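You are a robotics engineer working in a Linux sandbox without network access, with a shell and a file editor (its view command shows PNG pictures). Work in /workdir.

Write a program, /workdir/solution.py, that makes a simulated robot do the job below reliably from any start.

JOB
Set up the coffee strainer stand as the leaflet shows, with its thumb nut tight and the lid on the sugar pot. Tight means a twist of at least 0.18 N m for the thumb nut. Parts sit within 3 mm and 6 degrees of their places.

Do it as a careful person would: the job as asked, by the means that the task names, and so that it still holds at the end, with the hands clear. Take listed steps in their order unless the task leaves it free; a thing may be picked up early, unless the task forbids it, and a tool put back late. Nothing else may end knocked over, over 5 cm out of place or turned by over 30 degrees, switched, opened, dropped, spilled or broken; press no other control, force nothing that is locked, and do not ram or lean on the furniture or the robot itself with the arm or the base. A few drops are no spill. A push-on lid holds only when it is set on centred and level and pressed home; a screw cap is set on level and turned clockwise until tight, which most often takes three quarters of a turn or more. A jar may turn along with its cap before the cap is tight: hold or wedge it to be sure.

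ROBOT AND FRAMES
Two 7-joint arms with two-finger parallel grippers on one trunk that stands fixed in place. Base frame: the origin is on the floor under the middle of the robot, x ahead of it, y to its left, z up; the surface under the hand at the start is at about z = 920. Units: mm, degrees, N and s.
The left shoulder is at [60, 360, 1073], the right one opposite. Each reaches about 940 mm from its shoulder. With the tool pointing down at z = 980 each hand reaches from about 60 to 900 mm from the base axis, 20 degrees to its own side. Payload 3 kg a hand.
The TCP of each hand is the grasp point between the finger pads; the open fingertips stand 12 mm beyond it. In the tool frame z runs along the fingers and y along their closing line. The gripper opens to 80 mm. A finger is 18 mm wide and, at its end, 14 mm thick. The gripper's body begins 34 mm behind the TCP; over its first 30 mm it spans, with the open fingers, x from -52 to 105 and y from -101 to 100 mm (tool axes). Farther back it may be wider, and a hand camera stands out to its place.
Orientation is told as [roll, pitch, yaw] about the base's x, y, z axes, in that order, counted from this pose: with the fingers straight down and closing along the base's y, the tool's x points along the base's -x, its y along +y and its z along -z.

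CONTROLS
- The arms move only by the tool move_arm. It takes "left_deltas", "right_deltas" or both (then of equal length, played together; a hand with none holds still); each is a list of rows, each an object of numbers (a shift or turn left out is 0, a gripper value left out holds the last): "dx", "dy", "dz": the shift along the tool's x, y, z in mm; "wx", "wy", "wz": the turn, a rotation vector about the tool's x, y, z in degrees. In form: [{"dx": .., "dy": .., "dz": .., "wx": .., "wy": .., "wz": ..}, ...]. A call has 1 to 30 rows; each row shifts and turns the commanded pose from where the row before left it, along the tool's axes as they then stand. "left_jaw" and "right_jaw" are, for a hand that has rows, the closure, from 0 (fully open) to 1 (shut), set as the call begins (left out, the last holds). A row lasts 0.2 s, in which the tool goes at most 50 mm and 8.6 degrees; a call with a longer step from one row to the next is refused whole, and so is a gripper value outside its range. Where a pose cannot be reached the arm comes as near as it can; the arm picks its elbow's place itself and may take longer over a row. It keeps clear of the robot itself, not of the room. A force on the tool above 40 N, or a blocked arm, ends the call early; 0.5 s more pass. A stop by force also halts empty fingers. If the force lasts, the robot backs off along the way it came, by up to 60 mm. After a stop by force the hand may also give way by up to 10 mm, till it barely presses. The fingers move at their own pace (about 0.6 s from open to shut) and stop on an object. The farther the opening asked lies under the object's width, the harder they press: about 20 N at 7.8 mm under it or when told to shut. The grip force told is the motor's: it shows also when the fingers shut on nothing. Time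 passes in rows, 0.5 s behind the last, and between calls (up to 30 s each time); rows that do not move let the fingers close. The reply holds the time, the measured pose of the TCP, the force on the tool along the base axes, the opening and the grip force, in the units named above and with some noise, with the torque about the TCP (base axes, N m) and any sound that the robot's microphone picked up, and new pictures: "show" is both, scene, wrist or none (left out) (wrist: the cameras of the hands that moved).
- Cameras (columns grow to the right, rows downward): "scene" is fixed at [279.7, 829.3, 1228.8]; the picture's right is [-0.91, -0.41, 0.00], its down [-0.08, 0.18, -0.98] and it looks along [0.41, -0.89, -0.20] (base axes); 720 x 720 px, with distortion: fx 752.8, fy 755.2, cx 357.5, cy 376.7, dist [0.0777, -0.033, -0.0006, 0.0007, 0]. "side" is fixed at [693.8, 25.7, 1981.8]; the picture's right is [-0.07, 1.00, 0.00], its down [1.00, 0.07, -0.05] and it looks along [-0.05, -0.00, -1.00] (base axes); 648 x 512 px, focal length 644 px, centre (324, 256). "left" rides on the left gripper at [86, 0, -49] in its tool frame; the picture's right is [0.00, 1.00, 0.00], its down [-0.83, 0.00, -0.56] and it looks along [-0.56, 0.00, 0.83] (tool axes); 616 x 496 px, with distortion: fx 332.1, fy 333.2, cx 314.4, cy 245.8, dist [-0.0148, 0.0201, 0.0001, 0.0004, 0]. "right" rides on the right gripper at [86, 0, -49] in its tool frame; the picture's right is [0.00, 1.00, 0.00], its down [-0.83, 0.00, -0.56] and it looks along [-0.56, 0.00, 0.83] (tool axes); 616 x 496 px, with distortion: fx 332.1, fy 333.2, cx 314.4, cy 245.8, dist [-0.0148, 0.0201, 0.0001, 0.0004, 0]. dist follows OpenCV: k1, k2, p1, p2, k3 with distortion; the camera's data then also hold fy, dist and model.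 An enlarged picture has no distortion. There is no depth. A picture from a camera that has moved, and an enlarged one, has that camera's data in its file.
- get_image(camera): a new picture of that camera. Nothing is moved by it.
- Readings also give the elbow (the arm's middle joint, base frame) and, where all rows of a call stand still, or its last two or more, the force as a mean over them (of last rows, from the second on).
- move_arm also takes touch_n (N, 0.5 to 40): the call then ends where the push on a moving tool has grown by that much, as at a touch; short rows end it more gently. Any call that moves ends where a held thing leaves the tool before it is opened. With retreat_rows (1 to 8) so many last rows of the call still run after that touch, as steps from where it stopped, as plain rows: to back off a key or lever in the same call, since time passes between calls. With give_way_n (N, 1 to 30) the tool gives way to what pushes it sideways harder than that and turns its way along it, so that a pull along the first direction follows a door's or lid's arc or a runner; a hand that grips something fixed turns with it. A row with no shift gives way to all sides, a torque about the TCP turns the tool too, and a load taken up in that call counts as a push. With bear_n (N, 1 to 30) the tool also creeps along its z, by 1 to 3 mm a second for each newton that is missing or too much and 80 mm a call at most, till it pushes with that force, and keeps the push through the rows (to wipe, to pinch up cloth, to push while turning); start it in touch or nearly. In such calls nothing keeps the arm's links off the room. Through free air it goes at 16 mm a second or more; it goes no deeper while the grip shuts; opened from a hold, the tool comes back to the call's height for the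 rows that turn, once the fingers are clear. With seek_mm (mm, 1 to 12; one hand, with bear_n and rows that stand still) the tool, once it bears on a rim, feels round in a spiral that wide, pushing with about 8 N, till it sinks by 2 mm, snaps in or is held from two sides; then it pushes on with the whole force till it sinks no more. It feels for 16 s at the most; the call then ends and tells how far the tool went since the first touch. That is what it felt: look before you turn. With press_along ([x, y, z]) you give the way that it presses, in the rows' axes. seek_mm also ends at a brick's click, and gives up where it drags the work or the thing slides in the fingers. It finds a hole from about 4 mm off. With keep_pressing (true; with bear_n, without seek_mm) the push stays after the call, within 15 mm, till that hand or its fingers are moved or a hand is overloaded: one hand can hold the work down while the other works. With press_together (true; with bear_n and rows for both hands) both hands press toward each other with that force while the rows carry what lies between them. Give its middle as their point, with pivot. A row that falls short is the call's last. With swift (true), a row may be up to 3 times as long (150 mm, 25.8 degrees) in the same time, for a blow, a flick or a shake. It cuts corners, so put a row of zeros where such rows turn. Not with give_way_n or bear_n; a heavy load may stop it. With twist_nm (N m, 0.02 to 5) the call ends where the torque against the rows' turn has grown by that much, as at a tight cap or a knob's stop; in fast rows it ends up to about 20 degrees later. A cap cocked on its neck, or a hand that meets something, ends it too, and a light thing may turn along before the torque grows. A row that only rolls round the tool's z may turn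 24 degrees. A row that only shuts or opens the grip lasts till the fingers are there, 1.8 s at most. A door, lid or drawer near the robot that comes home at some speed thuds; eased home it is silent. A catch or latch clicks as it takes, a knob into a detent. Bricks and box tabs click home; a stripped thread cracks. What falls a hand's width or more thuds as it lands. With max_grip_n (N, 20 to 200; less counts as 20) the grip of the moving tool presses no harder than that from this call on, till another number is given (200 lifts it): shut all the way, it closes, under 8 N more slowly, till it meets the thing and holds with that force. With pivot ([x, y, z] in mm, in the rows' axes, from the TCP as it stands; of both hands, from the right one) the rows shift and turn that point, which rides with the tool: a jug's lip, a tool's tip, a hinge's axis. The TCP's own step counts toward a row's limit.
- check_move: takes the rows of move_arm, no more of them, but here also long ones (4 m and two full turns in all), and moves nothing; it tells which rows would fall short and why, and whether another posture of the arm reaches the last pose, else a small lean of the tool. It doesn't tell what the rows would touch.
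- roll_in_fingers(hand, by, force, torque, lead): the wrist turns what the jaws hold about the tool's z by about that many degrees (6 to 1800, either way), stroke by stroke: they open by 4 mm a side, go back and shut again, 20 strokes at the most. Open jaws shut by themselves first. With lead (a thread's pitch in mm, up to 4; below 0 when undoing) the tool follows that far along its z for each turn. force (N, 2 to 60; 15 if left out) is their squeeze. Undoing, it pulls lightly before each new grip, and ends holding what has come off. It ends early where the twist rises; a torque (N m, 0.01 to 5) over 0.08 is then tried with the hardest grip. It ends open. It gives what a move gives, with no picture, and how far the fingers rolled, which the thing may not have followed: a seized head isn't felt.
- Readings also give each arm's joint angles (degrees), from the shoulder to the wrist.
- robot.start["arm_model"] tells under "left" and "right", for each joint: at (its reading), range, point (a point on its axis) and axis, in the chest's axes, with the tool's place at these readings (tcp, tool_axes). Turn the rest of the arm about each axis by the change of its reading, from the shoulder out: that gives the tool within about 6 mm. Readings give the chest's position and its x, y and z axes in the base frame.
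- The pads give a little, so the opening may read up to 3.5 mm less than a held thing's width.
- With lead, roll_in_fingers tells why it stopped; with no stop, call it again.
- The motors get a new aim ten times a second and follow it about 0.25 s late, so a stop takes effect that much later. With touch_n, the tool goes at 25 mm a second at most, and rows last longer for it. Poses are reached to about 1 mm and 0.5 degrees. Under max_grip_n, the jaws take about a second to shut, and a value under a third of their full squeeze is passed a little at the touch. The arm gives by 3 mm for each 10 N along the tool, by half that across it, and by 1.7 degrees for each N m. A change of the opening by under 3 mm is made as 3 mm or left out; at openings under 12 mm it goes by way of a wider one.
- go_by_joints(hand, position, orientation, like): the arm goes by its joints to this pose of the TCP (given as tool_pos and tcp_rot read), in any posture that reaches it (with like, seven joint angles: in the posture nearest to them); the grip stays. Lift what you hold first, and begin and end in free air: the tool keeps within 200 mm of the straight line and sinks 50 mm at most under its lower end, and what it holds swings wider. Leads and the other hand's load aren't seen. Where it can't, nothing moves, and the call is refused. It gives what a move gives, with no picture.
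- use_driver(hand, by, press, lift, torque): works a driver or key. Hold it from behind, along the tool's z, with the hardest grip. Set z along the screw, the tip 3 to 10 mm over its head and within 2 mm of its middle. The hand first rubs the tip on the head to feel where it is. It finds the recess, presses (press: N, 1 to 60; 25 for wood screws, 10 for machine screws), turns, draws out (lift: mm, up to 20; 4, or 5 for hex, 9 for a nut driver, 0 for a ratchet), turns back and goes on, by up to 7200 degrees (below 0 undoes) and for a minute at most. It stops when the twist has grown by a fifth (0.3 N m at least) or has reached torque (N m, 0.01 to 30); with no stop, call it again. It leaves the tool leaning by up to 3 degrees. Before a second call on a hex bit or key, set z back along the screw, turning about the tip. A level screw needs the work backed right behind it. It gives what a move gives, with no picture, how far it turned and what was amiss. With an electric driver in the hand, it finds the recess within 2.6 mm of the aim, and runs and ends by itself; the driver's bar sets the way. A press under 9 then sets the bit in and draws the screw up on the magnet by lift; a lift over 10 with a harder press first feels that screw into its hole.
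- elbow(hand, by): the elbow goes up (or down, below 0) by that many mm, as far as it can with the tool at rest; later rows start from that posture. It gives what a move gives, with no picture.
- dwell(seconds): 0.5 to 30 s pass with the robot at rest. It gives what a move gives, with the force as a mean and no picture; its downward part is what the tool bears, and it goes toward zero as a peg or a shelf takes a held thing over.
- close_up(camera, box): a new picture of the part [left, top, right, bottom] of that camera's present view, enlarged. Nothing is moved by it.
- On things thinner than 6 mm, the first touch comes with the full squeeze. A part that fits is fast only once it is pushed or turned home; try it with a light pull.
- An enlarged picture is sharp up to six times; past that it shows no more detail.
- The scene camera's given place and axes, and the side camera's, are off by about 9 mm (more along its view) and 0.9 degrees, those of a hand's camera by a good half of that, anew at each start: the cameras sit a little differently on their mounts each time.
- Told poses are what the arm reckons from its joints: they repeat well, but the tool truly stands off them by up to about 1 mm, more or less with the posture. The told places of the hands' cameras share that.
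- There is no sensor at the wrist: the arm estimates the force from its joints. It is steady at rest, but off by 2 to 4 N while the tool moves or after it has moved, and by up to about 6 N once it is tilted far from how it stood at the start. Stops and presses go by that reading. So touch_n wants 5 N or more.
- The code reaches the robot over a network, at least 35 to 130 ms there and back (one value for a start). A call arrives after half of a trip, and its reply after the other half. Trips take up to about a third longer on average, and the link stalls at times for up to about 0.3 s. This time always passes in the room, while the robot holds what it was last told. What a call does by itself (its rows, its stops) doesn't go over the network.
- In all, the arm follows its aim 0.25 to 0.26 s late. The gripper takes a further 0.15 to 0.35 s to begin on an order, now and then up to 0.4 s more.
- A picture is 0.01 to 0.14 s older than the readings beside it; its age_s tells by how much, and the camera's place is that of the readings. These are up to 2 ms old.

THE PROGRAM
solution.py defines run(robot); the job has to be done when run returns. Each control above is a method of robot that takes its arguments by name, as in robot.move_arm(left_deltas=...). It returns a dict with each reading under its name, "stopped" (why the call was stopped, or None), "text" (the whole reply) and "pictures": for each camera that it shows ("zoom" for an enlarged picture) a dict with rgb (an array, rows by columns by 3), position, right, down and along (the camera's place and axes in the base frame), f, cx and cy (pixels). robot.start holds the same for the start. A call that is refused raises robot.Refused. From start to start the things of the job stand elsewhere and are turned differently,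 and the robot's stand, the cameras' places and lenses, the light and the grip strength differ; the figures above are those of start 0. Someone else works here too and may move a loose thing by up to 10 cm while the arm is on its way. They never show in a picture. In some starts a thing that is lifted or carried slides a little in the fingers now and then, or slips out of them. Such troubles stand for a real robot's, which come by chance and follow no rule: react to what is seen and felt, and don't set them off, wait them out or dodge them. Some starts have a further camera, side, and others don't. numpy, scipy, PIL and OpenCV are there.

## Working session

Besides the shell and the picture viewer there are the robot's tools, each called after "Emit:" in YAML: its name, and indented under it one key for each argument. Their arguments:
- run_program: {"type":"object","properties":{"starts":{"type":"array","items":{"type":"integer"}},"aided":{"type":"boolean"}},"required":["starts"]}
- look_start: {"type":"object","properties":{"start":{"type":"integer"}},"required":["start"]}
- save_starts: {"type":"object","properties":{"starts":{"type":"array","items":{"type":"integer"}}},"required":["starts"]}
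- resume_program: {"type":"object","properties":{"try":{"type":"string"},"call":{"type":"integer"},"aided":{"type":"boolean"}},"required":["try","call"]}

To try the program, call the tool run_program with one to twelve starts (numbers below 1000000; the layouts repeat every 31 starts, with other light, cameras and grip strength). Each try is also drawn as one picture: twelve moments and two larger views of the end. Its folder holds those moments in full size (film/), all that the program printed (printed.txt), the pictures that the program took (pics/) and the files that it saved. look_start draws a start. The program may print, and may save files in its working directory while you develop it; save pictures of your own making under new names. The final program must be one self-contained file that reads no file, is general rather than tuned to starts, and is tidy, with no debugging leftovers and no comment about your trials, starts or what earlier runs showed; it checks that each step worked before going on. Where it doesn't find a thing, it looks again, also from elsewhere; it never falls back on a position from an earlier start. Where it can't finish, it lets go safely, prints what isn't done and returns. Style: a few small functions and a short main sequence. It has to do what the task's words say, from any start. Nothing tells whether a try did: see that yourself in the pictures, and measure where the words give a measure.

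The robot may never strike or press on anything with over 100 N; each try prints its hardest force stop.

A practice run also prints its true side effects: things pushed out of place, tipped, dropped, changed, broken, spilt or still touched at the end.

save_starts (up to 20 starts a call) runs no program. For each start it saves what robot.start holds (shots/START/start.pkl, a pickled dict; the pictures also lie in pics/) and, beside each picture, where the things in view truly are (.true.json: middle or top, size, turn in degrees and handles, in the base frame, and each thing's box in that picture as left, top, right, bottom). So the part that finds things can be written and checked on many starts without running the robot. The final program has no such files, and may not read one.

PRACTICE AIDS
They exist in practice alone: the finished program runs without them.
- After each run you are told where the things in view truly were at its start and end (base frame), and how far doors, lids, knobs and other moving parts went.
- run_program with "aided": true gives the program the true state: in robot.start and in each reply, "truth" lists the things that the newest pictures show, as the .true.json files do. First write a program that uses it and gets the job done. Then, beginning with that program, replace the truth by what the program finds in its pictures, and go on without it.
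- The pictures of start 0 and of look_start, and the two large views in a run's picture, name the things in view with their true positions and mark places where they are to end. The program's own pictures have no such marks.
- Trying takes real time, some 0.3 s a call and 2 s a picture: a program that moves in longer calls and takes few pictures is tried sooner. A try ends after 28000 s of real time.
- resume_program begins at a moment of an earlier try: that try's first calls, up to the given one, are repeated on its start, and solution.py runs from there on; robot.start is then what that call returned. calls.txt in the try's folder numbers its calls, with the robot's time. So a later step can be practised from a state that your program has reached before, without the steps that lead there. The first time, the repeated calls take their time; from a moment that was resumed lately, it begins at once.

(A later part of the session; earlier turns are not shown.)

```bash
cd /workdir; ls; ls dev dev/src; cat dev/build.sh; cat dev/miss.sh; cat dev/x_tight.py; cat dev/log.sh
```

```text
dev
pics
runs
shots
solution.py
start0
dev:
base.py
build.sh
cal0.pkl
cal1.pkl
cal16.pkl
col.py
debug.py
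e1.py
e2.py
e3.py
e4.py
e5.py
lib.py
log.sh
m.png
meas1.py
meas2.py
meas3.py
miss.sh
mont.py
p_fall.py
show.py
show_ev.py
src
src_v1
src_v2
src_v3
src_v4
sub.py
summ.py
t1.py
t_cal.py
t_cal2.py
t_chain.py
t_eval.py
t_fall.py
t_find.py
t_mug.py
t_plan.py
t_refit.py
t_settle.py
t_spots.py
vis0.py
x_cfg.py
x_drop.py
x_ins.py
x_servo.py
x_survey.py
x_tight.py
x_tw.py

dev/src:
1_geometry.py
2_things.py
3_vision.py
4_arm.py
5_plan.py
6_arm.py
7_job.py
#!/bin/bash
cd /workdir; cat dev/src/[1-9]_*.py "$@" > solution.py; python3 -m py_compile solution.py && rm -rf __pycache__
#!/bin/bash
/workdir/dev/log.sh $1 | grep -E 'strokes|STOP|!!|twist ' | cut -c1-160
/workdir/dev/log.sh $1 | grep '^ c ' | python3 -c "
import sys,re,numpy as np
A=np.array([[float(x) for x in re.search(r'miss \[(.*?)\]',l)[1].split()] for l in sys.stdin]); print(len(A),'mean',A.mean(0).round(1),'min',A.min(0),'max',A.max(0))"
_RESUME=('050_start100',303,lambda job:None)
_turn=Strokes.turn
def _t3(s,headings,height=0,**k):
    try: _turn(s,headings,height,**k)
    finally:
        r=_S['last']; h=s.arm.hand; t={_NAME.get(x['name']):x for x in r.get('truth',[])}; e=s.tool(headings[-1],height)
        print('  c',_S['calls'],len(headings),'miss',(s.arm.tool@PAD-e@PAD)[:3,3],step_to(e,s.arm.tool)[3:],'F',r[h+'_wrist_force'],r[h+'_wrist_torque'][2],r[h+'_finger_gap'],*[(np.array(t[n]['centre'])-s.nut[:3,3],t[n]['yaw']) for n in ('nut',) if n in t])
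Strokes.turn=_t3
_tg=Job.tighten
def _tg2(s):
    try: _tg(s)
    finally: raise SystemExit
Job.tighten=_tg2
_run2=run
def run(robot):
    try: _run2(robot)
    except SystemExit: pass
#!/bin/bash
f=$(ls -d /workdir/runs/$1*|head -1)/log.txt
if [ -n "$3" ]; then sed -n "/$2/,/$3/p" $f; else sed -n "/${2:-.}/,\$p" $f; fi | sed 's/  */ /g; s/\[ /[/g; s/ \]/]/g; s/-0\. /0 /g; s/\. / /g' | cut -c1-220
```

```bash
cd /workdir; cat dev/src/4_arm.py dev/src/6_arm.py
```

```text
# ---------------------------------------------------------------- the arms' reach and bulk

SIDE = {'left': 1, 'right': -1}
SHOULDER = {hand: np.array([60, 360 * side, 1073]) for hand, side in SIDE.items()}
UPPER_ARM, FOREARM, WRIST_LINK, HAND_LENGTH = 326.6, 392.8, 88, 207
PAD, CAMERA = lift(4), np.array([86, 0, -49])  # the middle of the finger pads and the lens, in the tool's frame
HAND = np.vstack([loft.skin(9) for loft in (
    Loft((-110, -34), (16, 4), (16, 97)),                     # body
    Loft((-85, -47), 1, (11, 44), at=pose((-40, 0, 0))),      # box on its back
    Loft((-78, -46), 1, (15, 12), at=pose((90, 0, 0))),       # camera
    Loft((0, 60), 6, at=pose((30, 0, -100), pitch=58)),       # its bracket
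    Loft((-260, -110), 46),                                   # wrist
    Loft((-150, -110), 30, (0, 58)))])


def between(a, b):
    """The angles between unit vectors."""
    return np.degrees(np.arccos((a * b).sum(-1).clip(-1, 1)))


def posture(hand, tools):
    """For poses of the tool, with the elbow up: the strain (over 1 is near a limit), the wrist's place and its spin."""
    shoulder, (x, y, z, tcp) = SHOULDER[hand], np.moveaxis(np.array(tools)[..., :3, :], -1, 0)
    forearm = unit(tcp - HAND_LENGTH * z - shoulder)
    for _ in range(6):
        link = unit(np.cross(z, np.cross(forearm, z)))
        wrist = tcp - HAND_LENGTH * z - WRIST_LINK * link
        reach, out = norm(wrist - shoulder, axis=-1), unit(wrist - shoulder)
        side = unit(np.cross((0, 0, 1), out))
        cosine = (reach ** 2 + FOREARM ** 2 - UPPER_ARM ** 2) / (2 * reach * FOREARM)
        dip = np.arccos(cosine.clip(-1, 1))[..., None] + np.radians(12.1)
        forearm = out * np.cos(dip) - np.cross(out, side) * np.sin(dip)
    bend, swivel = between(forearm, z), between(np.cross(link, z), side)
    spin = wrap(np.degrees(np.arctan2(-(link * y).sum(-1), -(link * x).sum(-1))) + 45 * SIDE[hand])
    strains = (reach - 620) / 88, (420 - reach) / 90, (45 - bend) / 38, (swivel - 60) / 45, (abs(spin) - 100) / 45
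    return np.max(strains, axis=0).clip(0), wrist, spin


def angles(hand, tool):
    """Yaw, pitch and roll of the tool, with the yaw in the turn that the wrist's range allows."""
    roll, pitch, yaw = Rotation.from_matrix((tool @ DOWN)[:3, :3]).as_euler('xyz', degrees=True)
    x, y, _ = tool[:3, 3] - SHOULDER[hand]
    near = posture(hand, tool)[2] - 45 * SIDE[hand] + np.degrees(np.arctan2(y, x))
    return np.array([near + wrap(yaw - near), pitch, roll])


def line(corners, step):
    """Tool poses along straight lines through corners (x, y, z, yaw, pitch, roll); what is held level stays level."""
    poses = []
    for a, b in zip(corners, corners[1:]):
        count = int(np.ceil(max(norm((b - a)[:3]) / step, norm((b - a)[3:]) / 6.5, 1e-6)))
        poses += [pose(p[:3], *p[3:]) @ DOWN for p in np.linspace(a, b, count + 1)[1:]]
    return poses


def viewpoint(target, distance, yaw, slope):
    """The tool's pose from which its camera looks at a point, along a yaw and down by a slope."""
    tool = pose(yaw=yaw, pitch=slope - 56) @ DOWN
    return pose(target - apply(tool, CAMERA + distance * np.array([-.56, 0, .83]))) @ tool


def bulk(hand, tool, gap):
    """Points of the hand, and the middle of the wrist joint."""
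    return apply(tool, np.vstack([HAND, *fingers(gap)])), posture(hand, tool)[1]


def clearance(scene, hand, tool, gap, without=(), load=np.zeros((0, 3))):
    """How far the hand and its load (points in the tool's frame) keep from the things, and from the table."""
    points, wrist = bulk(hand, tool, gap)
    points = np.vstack([points, apply(tool, load)])
    things = min(scene.distance(points, 30, without).min(), scene.distance(wrist[None], 100, without)[0] - 65)
    return things, min(points[:, 2].min(), wrist[2] - 65) - scene.table


# ---------------------------------------------------------------- one arm

class Arm:
    """An arm, its camera, and the part that it holds."""

    def __init__(self, robot, hand, scene):
        self.robot, self.hand, self.scene, self.camera = robot, hand, scene, Camera()
        self.load, self.hold, self.origin = None, EYE, EYE  # the part's name, its pose in the tool, and where it lay
        self.read(robot.start)
        self.easy_joints, self.random = self.joints, np.random.default_rng(0)

    def read(self, reply):
        roll, pitch, yaw = reply[self.hand + '_tcp_rot']
        self.tool = pose(reply[self.hand + '_tool_pos'], yaw, pitch, roll) @ DOWN
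        self.gap, self.torque = reply[self.hand + '_finger_gap'], reply[self.hand + '_wrist_torque']
        self.joints = reply[self.hand + '_joint angles']
        if self.load and (self.gap < 4 or 'left the tool' in reply['text']):
            name, self.load = self.load, None
            del self.scene.at[name]
            raise Trouble(f'the {name} has slipped out of the fingers')
        if self.load:
            self.scene.at[self.load] = self.tool @ self.hold

    def send(self, poses, start=None, **options):
        """Goes through poses, reckoned from `start` or else from the measured pose. Tells whether it got to the end."""
        steps = [step_to(a, b).tolist() for a, b in zip([self.tool if start is None else start, *poses], poses)]
        for first in range(0, len(poses), 30):
            rows = [dict(zip(('dx', 'dy', 'dz', 'wx', 'wy', 'wz'), step)) for step in steps[first:first + 30]]
            reply = self.robot.move_arm(**{self.hand + '_deltas': rows}, **options)
            self.read(reply)
            if reply['stopped'] or norm(step_to(self.tool, poses[first + len(rows) - 1])) > 10:
                return False
        return True

    def open_to(self, gap):
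        self.send([self.tool], **{self.hand + '_jaw': float(np.clip(1 - gap / 80, 0, 1))})

    def let_go(self, gap):
        """Opens the fingers a little, draws them back, and opens them wide."""
        self.load = None
        self.open_to(gap)
        self.slide(self.tool @ lift(-STANDOFF), 10)
        self.open_to(80)

    def corner(self, tool):
        return np.r_[tool[:3, 3], angles(self.hand, tool)]

    def slide(self, goal, step=25, **options):
        """Goes straight to a pose. Tells whether it got there."""
        return self.send(line([self.corner(self.tool), self.corner(goal)], step), **options)

    def room(self, tool):
        load = apply(self.hold, THINGS[self.load].skin) if self.load else np.zeros((0, 3))
        return min(clearance(self.scene, self.hand, tool, self.gap, [self.load], load))

    def route(self, goal):
        """Poses that lead to the goal within reach and clear of all things: straight, or else higher and nearer."""
        start, end = self.corner(self.tool), self.corner(goal)
        room = min(self.room(self.tool), self.room(goal)) - 2
        strain = max(1, *posture(self.hand, [self.tool, goal])[0]) + .1
        detours = [[start, end]]
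        for rise, pull in product((0, 50, 100, 160, 220), (0, .15, .3)):
            a, b = start.copy(), end.copy()
            a[2] = b[2] = max(start[2], end[2]) + rise
            pulled = [np.r_[c[:2] + pull * (SHOULDER[self.hand][:2] - c[:2]), c[2:]] for c in (a, b)]
            detours += [[start, a, *pulled, b, end], [start, *pulled, end],
                        [start, a, pulled[1], end], [start, pulled[0], b, end]]
        for margin, corners in product((20, 12, 5), detours):
            poses = line(corners, 30 if self.load else 40)
            in_reach = posture(self.hand, poses)[0].max() < strain
            if in_reach and all(self.room(tool) >= min(room, margin) for tool in poses):
                return poses
        raise Trouble(f'the {self.hand} arm finds no clear way')

    def aim(self, goal, held=EYE):
        """Takes out the last half millimetre by which the tool, or a pose held in it, misses the goal."""
        for _ in range(4):
            miss = step_to(self.tool @ held, goal @ held)
            if norm(miss[:3]) < .35 and norm(miss[3:]) < .4:
                break
            self.send([self.tool @ held @ nudge(.6 * miss) @ inv(held)])

    def feel_in(self):
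        """Presses the held part down lightly and feels round with it till it sinks."""
        down = (-self.tool[2, :3]).tolist()
        self.read(self.robot.move_arm(**{self.hand + '_deltas': [{}, {}]}, bear_n=6, seek_mm=3, press_along=down))

    def travel(self, goal):
        if not self.send(self.route(goal)):
            raise Trouble(f'the {self.hand} arm was stopped on its way')

    def look(self):
        picture = self.robot.get_image(camera=self.hand)['pictures'][self.hand]
        return View(picture, self.camera, self.tool, self.gap, self.scene.table)

    def look_from(self, tool):
        """Takes a picture from a pose, or from as near to it as the arm reaches with ease."""
        inward = unit((SHOULDER[self.hand] - tool[:3, 3]) * (1, 1, 0))
        poses = [pose(inward * distance) @ tool for distance in range(0, 300, 15)]
        self.send(self.route(poses[np.argmin(posture(self.hand, poses)[0].clip(.8))]))
        return self.look()

    def viewpoints(self, target, distance):
        """Easy poses from which the camera has a free line of sight toward a place."""
        tools = [viewpoint(target, distance, yaw, slope) for yaw, slope in product(range(0, 360, 20), (42, 56, 72))]
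        return [tool for tool in tools if posture(self.hand, tool)[0] < .8 and self.room(tool) > 25 and
                self.scene.distance(np.linspace(apply(tool, CAMERA), target, 30)[:18], 10).min() >= 10]

    def look_round(self, tools, count):
        """Takes pictures from some of the poses that lie far apart, not the same ones each time."""
        eyes = np.array([apply(tool, CAMERA) for tool in tools])
        chosen = [np.argmax(norm(eyes - self.random.choice(eyes), axis=1))]
        while len(chosen) < count:
            chosen.append(np.argmax(norm(eyes[:, None] - eyes[chosen], axis=2).min(1)))
        tools = sorted((tools[k] for k in chosen), key=lambda tool: angles(self.hand, tool)[0])
        ends = [norm(self.corner(tool) - self.corner(self.tool)) for tool in (tools[0], tools[-1])]
        return [self.look_from(tool) for tool in (tools if ends[0] < ends[1] else tools[::-1])]

    @property
    def wound_up(self):
        return max(abs(self.joints[0]), abs(self.joints[2])) > 80

    def park(self):
        """Goes out of the way, and unwinds the shoulder if it has wound up."""
        place = [420, 450 * SIDE[self.hand], self.scene.table + 340]
        if norm(step_to(self.tool, pose(place) @ DOWN)) > 15:
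            self.travel(pose(place) @ DOWN)
        if self.wound_up:
            with suppress(self.robot.Refused):
                self.read(self.robot.go_by_joints(hand=self.hand, position=place, orientation=[0, 0, 0],
                                                  like=self.easy_joints))
```

```bash
cd /workdir; cat dev/src/7_job.py
```

```text
# ---------------------------------------------------------------- turning the nut

PITCH, THREAD = 1, 6     # the nut's lead, and how far it runs down the stud
KNURL = 30               # the angle from one flat of its rim to the next
TIGHT, SPARE = .18, .04  # the twist that the nut must withstand, and how much more is tried for, in N m
ENTRY = 40               # how far off the hand stops before it goes in


def stroke_plan(scene, nut, failed):
    """The hand, grip, first heading and span that allow the longest easy strokes about the nut."""
    plans = []
    for hand, grip in product(SIDE, round_grips(1.3, 26.3)):
        tools = nut @ spins(len(HEADINGS)) @ grip.tool
        strains = posture(hand, tools)[0]
        free = np.array([strain < .95 and leeway(scene, hand, 'nut', tool, grip) > 0
                         for strain, tool in zip(strains, tools)])
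        entries = posture(hand, tools @ lift(-ENTRY))[0] < 1.1
        for first, count in product(range(len(tools)), range(3, 14, 2)):
            span = np.arange(first, first + count) % len(tools)
            if free[span].all() and entries[span[-1]]:
                cost = 6 / (count - 1) + grip.cost + strains[span].max() ** 2
                cost += setbacks(failed, hand, tools[span[-1]]) / 2
                plans.append((cost, hand, grip, HEADINGS[first], HEADINGS.step * (count - 1)))
    if not plans:
        raise Trouble('no hand can turn the nut')
    return min(plans, key=lambda plan: plan[0])[1:]


class Strokes:
    """A hand that turns the nut: it grips, turns clockwise through a span, opens and swings back.

    Each move is reckoned from the last aim. That is corrected only after a free swing, as a grip holds the hand back.
    """

    def __init__(self, arm, nut, rise, grip, low, span):
        """`nut` is the nut's pose once it is down, and `rise` how far above that it stands."""
        self.arm, self.nut, self.rise, self.grip = arm, nut, rise, grip
        self.low, self.high, self.span = low, low + span, span
        self.clear, self.aim = grip.width + 14, self.tool(self.high, rise)

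    def tool(self, heading, height=0):
        return self.nut @ pose((0, 0, height), heading) @ self.grip.tool

    def turn(self, headings, height=0, **options):
        poses = [self.tool(heading, height) for heading in headings]
        if not self.arm.send(poses, self.aim, **options):
            raise Trouble('the hand was stopped at the nut')
        self.aim = poses[-1]

    def swing_back(self, heading, height=0):
        self.arm.open_to(self.clear)
        self.turn(np.arange(heading, self.high + 1, 7.5), height, touch_n=9)
        self.aim = self.aim @ nudge(.6 * step_to(self.aim, self.arm.tool))

    def stroke(self, height, step):
        self.arm.open_to(0)
        if abs(self.arm.gap + .2 - self.grip.width) > 1.2:
            raise Trouble('the fingers have no hold on the nut')
        self.turn(np.arange(self.high, self.low - 1, -step)[1:], height)
        self.swing_back(self.low, height)

    def torques(self, gap):
        """The torque on the hand at short steps of a tightening turn."""
        self.arm.open_to(gap)
        headings, torques = self.high - np.arange(3, min(self.span, 3 * KNURL) + 1, 3), []
        for heading in headings:
            self.turn([heading] * 3)
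            torques.append(self.arm.torque[2])
        self.swing_back(headings[-1])
        return np.array(torques)

    def twist(self):
        """The peak of the twist that the nut withstands, which swells and ebbs as the fingers ride over the knurl."""
        torques = self.torques(0) - self.torques(self.clear)
        return torques.mean() + 2 * abs(np.mean(torques * np.exp(2j * np.pi * 3 * np.arange(len(torques)) / KNURL)))

    def run_down(self):
        """Runs the nut down the stud and turns on slowly till it is tight. Returns the twist that it withstands."""
        for turned in np.arange(0, self.rise / PITCH + .5, self.span / 360):
            self.stroke(max(0, self.rise - turned * PITCH), 7.5)
        for _ in range(3):
            for _ in range(0, 720, self.span):
                self.stroke(0, 3)
            if (twist := self.twist()) > TIGHT + SPARE:
                break
        if twist < TIGHT:
            raise Trouble('the nut does not get tight')
        return twist


# ---------------------------------------------------------------- keeping track of the things

# Views of the left camera, which the right one mirrors: aim in x and y, distance (base only), yaw and slope.
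OVERVIEWS = (580, 200, 0, 72), (700, 170, -160, 88)
SPARE_VIEWS = (780, 330, -90, 70), (450, 250, -90, 80), (520, 0, -30, 60)
BASE_VIEWS = (20, 0, 230, -180, 85), (-30, 0, 230, -90, 55), (0, 40, 300, 45, 60), (0, 0, 240, 0, 45)


class Eyes:
    """Finds and measures the things with the two arms' cameras, and knows which parts are on their seats."""

    def __init__(self, robot):
        self.scene, self.seated = Scene(), []
        self.arms = {hand: Arm(robot, hand, self.scene) for hand in SIDE}

    def use(self, hand):
        """The arm to work with, once the other is out of its way."""
        for other in self.arms.values():
            if other.hand != hand or other.wound_up:
                other.park()
        return self.arms[hand]

    def overview(self, hand, aims):
        arm, side = self.use(hand), SIDE[hand]
        arm.open_to(80)
        return [arm.look_from(viewpoint((x, y * side, self.scene.table), 410, yaw * side, slope))
                for x, y, yaw, slope in aims]

    def circle(self, target, distance, count):
        """Views of a place from several sides, taken by the arm that gets round it best."""
        options = {hand: arm.viewpoints(target, distance) for hand, arm in self.arms.items()}
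        hand = max(options, key=lambda hand: len(options[hand]))
        return self.use(hand).look_round(options[hand], count) if options[hand] else []

    def calibrate(self, hand):
        """Learns how a camera sits on its hand from views of the base. Returns views of the table."""
        scene, arm, side, views = self.scene, self.arms[hand], SIDE[hand], self.overview(hand, OVERVIEWS)

        def base_shows(views):
            return any(scene.search('base', [view], UNCALIBRATED) for view in views[::-1])

        if not (base_shows(views) or base_shows(self.overview(hand, SPARE_VIEWS))):
            raise Trouble('the base is not to be seen')
        views += [arm.look_from(viewpoint(scene.at['base'][:3, 3] + (x, y * side, 28), distance, yaw * side, slope))
                  for x, y, distance, yaw, slope in BASE_VIEWS]
        fits = [scene.fit('base', T, views, (10, 10, 1, .02, .02, 5) + MOUNT, 20) for T in scene.at['base'] @ spins(2)]
        fit = max(fits, key=lambda fit: fit.share)
        if not fit.share > .55:
            raise Trouble('the views of the base do not agree')
        scene.at['base'], arm.camera.mount = fit.pose, arm.camera.mount @ fit.mount
        return views[:3]

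    def survey(self):
        """Calibrates the cameras and looks for the things as they are laid out. Tells whether all parts were found."""
        views, missing = [view for hand in SIDE for view in self.calibrate(hand)], ['leaflet', *PARTS]
        for hand in (None, *SIDE):
            views += self.overview(hand, SPARE_VIEWS) if hand and missing else []
            missing = [name for name in missing if not self.scene.search(name, views)]
        self.note_beaker()
        return not set(missing) & set(PARTS)

    def look_again(self):
        """Finds whatever has fallen over or is no longer where it was."""
        scene, views = self.scene, [view for hand in SIDE for view in self.overview(hand, OVERVIEWS)]
        if scene.likeness('base', scene.at['base'], views) < .5 and scene.search('base', views):
            for name in self.seated:
                scene.at[name] = seat(scene, name)
        for name in [name for name in PARTS if name not in self.seated]:
            T = scene.at.get(name)
            if T is None or not THINGS[name].upright(T) or scene.likeness(name, T, views) < .55:
                self.find(name, views)
        self.note_beaker()
        self.inspect()

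    def find(self, name, views):
        """Looks closely at the places where a part may have got to, till it is found."""
        scene = self.scene
        expected = [scene.at.pop(name)] if name in scene.at else []
        expected += [seat(scene, name)] if PARTS[name].support in scene.at else []
        for hand in (None, *SIDE):
            views = views + (self.overview(hand, SPARE_VIEWS) if hand else [])
            spots = scene.spots(name, views) + ([] if hand else [scene.at['base'][:3, 3] + (0, 0, 120)])
            if any(self.examine(name, spot, views, expected) for spot in spots):
                return

    def examine(self, name, spot, views=(), expected=()):
        """Looks at a spot from several sides, and notes how a part lies there. Tells whether it does."""
        close = self.circle(spot, 220 + norm(THINGS[name].high - THINGS[name].low) / 2, 4)
        self.scene.at.pop(name, None)
        if close:
            spot = min(self.scene.spots(name, [*close, *views]) or [spot], key=lambda other: norm(other - spot))
            return self.scene.settle(name, spot, close, expected)

    def note_beaker(self):
        """The beaker stands under the strainer as long as that hangs in it."""
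        place = self.scene.at.get('strainer', EYE) @ inv(THINGS['strainer'].rest)
        if abs(place[2, 3] - self.scene.table) < 6 and place[2, 2] > .95:
            self.scene.at['beaker'] = pose((*place[:2, 3], self.scene.table))

    def carry_along(self, support, former):
        """Lets the parts that are seated on a thing follow it from its former pose."""
        for name in self.seated:
            if PARTS[name].support == support:
                before = self.scene.at[name]
                self.scene.at[name] = pose((seat(self.scene, name) - former @ PARTS[name].seat)[:3, 3]) @ before
                self.carry_along(name, before)

    def measure(self, name, views, slack, axes=None):
        """Corrects a thing's pose from views that show it; the search for its edges widens till most are found."""
        former = self.scene.at[name]
        fit = self.scene.fit(name, former, views, slack, 3, axes)
        for reach in (7, 14):
            if fit.share < .75:
                wider = self.scene.fit(name, former, views, np.multiply(slack, reach / 3), reach, axes)
                fit = wider if wider.share > fit.share + .05 else fit
        if fit.share < .45:
            self.seated = [other for other in self.seated if other != name]
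            raise Trouble(f'the {name} is not where it should be')
        self.scene.at[name] = fit.pose
        self.carry_along(name, former)

    def miss(self, name):
        """By how many mm and degrees a part is off its seat. The nut may be anywhere on its thread."""
        goal, thing = seat(self.scene, name), THINGS[name]
        self.scene.at[name] = min(self.scene.at[name] @ thing.turns, key=lambda T: norm(step_to(goal, T)[3:]))
        miss = step_to(goal, self.scene.at[name])
        miss[2] -= np.clip(miss[2], -THREAD, 0) * (name == 'nut')
        return norm(miss[:3]), norm(miss[3:5] if thing.round else miss[3:])

    def inspect(self):
        """Measures the stand from several sides, and notes which parts are on their seats."""
        middle = np.array([-10, 0, 110 if 'lid' in self.seated else 70])
        views, seated = self.circle(apply(self.scene.at['base'], middle), 300, 3), []
        self.measure('base', views, STEADY)
        for name, part in PARTS.items():
            if part.support in ('base', *seated) and self.near_seat(name) and self.on_seat(name, views):
                seated.append(name)
                if name != 'nut':
                    self.scene.at[name][2, 3] = seat(self.scene, name)[2, 3]
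        self.seated = seated

    def near_seat(self, name):
        return name in self.scene.at and self.miss(name)[0] < 20

    def on_seat(self, name, views):
        """Measures a part that is near its seat, and tells whether it is on it."""
        if name == 'pot' and name in self.seated and self.near_seat('lid'):
            self.scene.at[name] = seat(self.scene, name)  # the lid hides its rim, and vouches for its place
        else:
            self.measure(name, views, LOOSE)
        if name in ('mug', 'strainer'):
            self.scene.find_handle(name, views)
        return np.less(self.miss(name), PARTS[name].play).all()

    def check_surroundings(self, view):
        for name in set(self.scene.at) - {'beaker', 'leaflet', *self.seated}:
            if self.scene.colour_share(name, self.scene.at[name], [view]) < .2:
                raise Trouble(f'the {name} has been moved')

    def watch(self, arm, support=None):
        """Measures the held part and what it goes onto in one picture."""
        view = arm.look()
        self.measure(arm.load, [view], IN_HAND, arm.tool @ PAD)
        arm.hold = inv(arm.tool) @ self.scene.at[arm.load]
        if support:
            self.measure(support, [view], STEADY)


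# ---------------------------------------------------------------- the job

STEPS = ('survey', 'recover', 'make_room',
         'post', 'mug', 'pot', 'lid', 'ring arm', 'nut', 'tighten', 'strainer', 'straighten')
DROOP = pose(roll=5)  # how the ring arm hangs on the post till the nut clamps it
TRIES = 15


class Job:
    """The steps of the job. A step that is a part's name brings that part to its seat; the others are methods."""

    def __init__(self, robot):
        self.eyes, self.done, self.failed = Eyes(robot), set(), {name: [] for name in PARTS}
        self.scene = self.eyes.scene

    def to_do(self):
        return [step for step in STEPS if step not in self.done and step not in self.eyes.seated]

    def do(self, step):
        if step in PARTS:
            self.bring(step)
        else:
            getattr(self, step)()
            self.done.add(step)

    def survey(self):
        if self.eyes.survey():
            self.done.add('recover')

    def recover(self):
        self.withdraw()
        self.eyes.look_again()

    def withdraw(self):
        """Puts back what a hand still holds, and takes the hands away."""
        for arm in self.eyes.arms.values():
            if arm.load:
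                arm.slide(lift(hover(arm.load)) @ arm.tool, 8)
                arm.travel(lift(hover(arm.load)) @ arm.origin @ inv(arm.hold))
                arm.slide(lift(-3) @ arm.origin @ inv(arm.hold), 2, touch_n=8)
                self.scene.at[arm.load] = arm.origin
            if arm.gap < 75:
                arm.let_go(arm.gap + 8)
        for arm in self.eyes.arms.values():
            arm.park()

    def make_room(self):
        """Moves aside any part that no hand would get at once the earlier parts stand in their places."""
        future = Scene()
        future.at.update(self.scene.at)
        for name in PARTS:
            if name in self.scene.at and not plan(future, name):
                moves = (first_move(self.scene, name, place) for place, _ in stages(self.scene, name)
                         if THINGS[name].upright(place) and norm((place - self.scene.at['base'])[:2, 3]) > 190)
                self.carry(name, next(filter(None, moves), None), None)
            future.at[name] = seat(future, name)

    def bring(self, name):
        if name not in self.scene.at:
            raise Trouble(f'the {name} is not to be seen')
        move = plan(self.scene, name, self.failed[name]) or way_out(self.scene, name, self.failed[name])
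        self.carry(name, move, PARTS[name].support if move and move.final else None)
        if move.final:
            self.scene.at[name] = seat(self.scene, name) @ (DROOP if name == 'ring arm' else EYE)
            self.eyes.inspect()
        elif not THINGS[name].upright(move.goal):
            self.eyes.examine(name, apply(move.goal, np.vstack(THINGS[name].patches).mean(0)))

    def carry(self, name, move, support):
        """Picks a part up and puts it onto a support, or else onto the table."""
        if not move:
            raise Trouble(f'no grip is found for the {name}')
        self.failed[name] += [(move.hand, place @ move.grip.tool) for place in (self.scene.at[name], move.goal)]
        goal = inv(self.scene.at.get(support, EYE)) @ move.goal
        arm = self.grasp(name, move)
        arm.load, arm.hold, arm.origin = name, inv(move.grip.tool), self.scene.at[name]
        if not arm.slide(lift(hover(name)) @ arm.tool, 8):
            raise Trouble(f'the {name} does not come up')
        self.eyes.watch(arm)
        self.put(arm, support, goal)
        arm.let_go(self.opening(arm, name, arm.tool, move.grip))
        self.scene.at[name] = self.scene.at.get(support, EYE) @ goal
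        del self.failed[name][-2:]

    def opening(self, arm, name, tool, grip):
        """A gap that shares out the free room between the inside and the outside of the fingers."""
        return grip.width + 6 + np.clip(leeway(self.scene, arm.hand, name, tool, grip) - 3, 0, 12)

    def grasp(self, name, move):
        """Looks at a part again and again on the way in, and shuts the fingers on it. Returns the arm."""
        eyes, arm = self.eyes, self.eyes.use(move.hand)

        def tool(back=0):
            return self.scene.at[name] @ move.grip.tool @ lift(-back)

        arm.open_to(80)
        for back in (2 * STANDOFF, STANDOFF):
            view = arm.look_from(tool(back))
            eyes.check_surroundings(view)
            eyes.measure(name, [view], ON_TABLE)
        arm.open_to(self.opening(arm, name, tool(), move.grip))
        for back in (STANDOFF / 2, 0):
            if not arm.slide(tool(back), 4, touch_n=9):
                raise Trouble(f'the fingers met something on their way to the {name}')
            eyes.measure(name, [arm.look()], np.minimum(ON_TABLE, STEADY))
        if norm(step_to(arm.tool, tool())[:3]) > 3:
            raise Trouble(f'the {name} has shifted')
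        arm.aim(tool())
        arm.open_to(0)
        if abs(arm.gap + .7 - move.grip.width) > 3:
            raise Trouble(f'the fingers have no hold on the {name}')
        return arm

    def put(self, arm, support, place):
        """Lowers the held part onto a place, given in its support's frame, and tries again while it stands too high."""
        name, catch = arm.load, PARTS[arm.load].catch

        def goal():
            return self.scene.at.get(support, EYE) @ place

        arm.travel(lift(hover(name)) @ goal() @ inv(arm.hold))
        self.eyes.watch(arm, support)
        for trial in range(5):
            arm.slide(lift(catch + 5) @ goal() @ inv(arm.hold), 4, touch_n=9)
            self.eyes.watch(arm, support)
            tool = goal() @ inv(arm.hold)
            arm.aim(lift(catch + 3) @ tool, arm.hold)
            if trial and support:
                arm.feel_in()
            arm.slide(lift(tool[2, 3] - arm.tool[2, 3] - 3) @ arm.tool, 1.2, touch_n=8)
            self.eyes.watch(arm)
            height = self.scene.at[name][2, 3] - goal()[2, 3]
            if -3.5 < height < (2 if support else 6):
                return
            arm.slide(lift(catch + 5 - height) @ arm.tool, 4)
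        raise Trouble(f'the {name} does not go in')

    def tighten(self):
        scene = self.scene
        for name in ('post', 'ring arm'):
            scene.at[name] = seat(scene, name)
        nut = pose((*(scene.at['nut'] + seat(scene, 'nut'))[:2, 3] / 2, seat(scene, 'nut')[2, 3] - THREAD))
        hand, *strokes = stroke_plan(scene, nut, self.failed['nut'])
        arm = self.eyes.use(hand)
        strokes = Strokes(arm, nut, np.clip(scene.at['nut'][2, 3] - nut[2, 3] + 1, 0, THREAD), *strokes)
        self.failed['nut'].append((hand, strokes.tool(strokes.high)))
        arm.travel(strokes.tool(strokes.high) @ lift(-ENTRY))
        arm.open_to(strokes.clear)
        if not arm.slide(strokes.aim, 4, touch_n=9):
            raise Trouble('the fingers met something on their way to the nut')
        print(f'The nut withstands a twist of {strokes.run_down():.2f} N m.')
        arm.let_go(strokes.clear)
        scene.at['nut'] = seat(scene, 'nut') @ lift(-THREAD)
        self.eyes.inspect()
        if step_to(seat(scene, 'nut'), scene.at['nut'])[2] > -THREAD / 2:
            raise Trouble('the nut has not run down')

    def straighten(self):
        """Sets the post upright, and the ring arm, which the nut has dragged round, in line with the base.

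        If the post then leans under its load, a slight further turn wedges it in its socket.
        """
        scene, ring = self.scene, RING_SPOT[:3, 3]
        for turn in (0, 1.3):
            place = seat(scene, 'post') @ PARTS['ring arm'].seat
            points, shift = np.array([0 * ring, ring]), place @ pose(yaw=turn) @ inv(scene.at['ring arm'])
            move = first_move(scene, 'ring arm', scene.at['ring arm'])
            if not move or norm(apply(place, points) - apply(scene.at['ring arm'], points), axis=1).max() < 2.5:
                return
            arm = self.grasp('ring arm', move)
            arm.aim(shift @ arm.tool)
            for name in ('post', 'ring arm', 'nut', 'strainer'):
                scene.at[name] = shift @ scene.at[name]
            arm.let_go(self.opening(arm, 'ring arm', arm.tool, move.grip))
            self.eyes.inspect()


def run(robot):
    job, tries = Job(robot), Counter()
    while job.to_do() and tries[step := job.to_do()[0]] < TRIES:
        tries[step] += 1
        try:
            job.do(step)
        except Exception as trouble:
            print(f'Trouble: {trouble}.')
            job.done.discard('recover')
    with suppress(Trouble, robot.Refused):
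        job.withdraw()
    left = [step for step in job.to_do() if step != 'recover']
    print('Not done: ' + ', '.join(left) if left else 'The stand is set up.')
```

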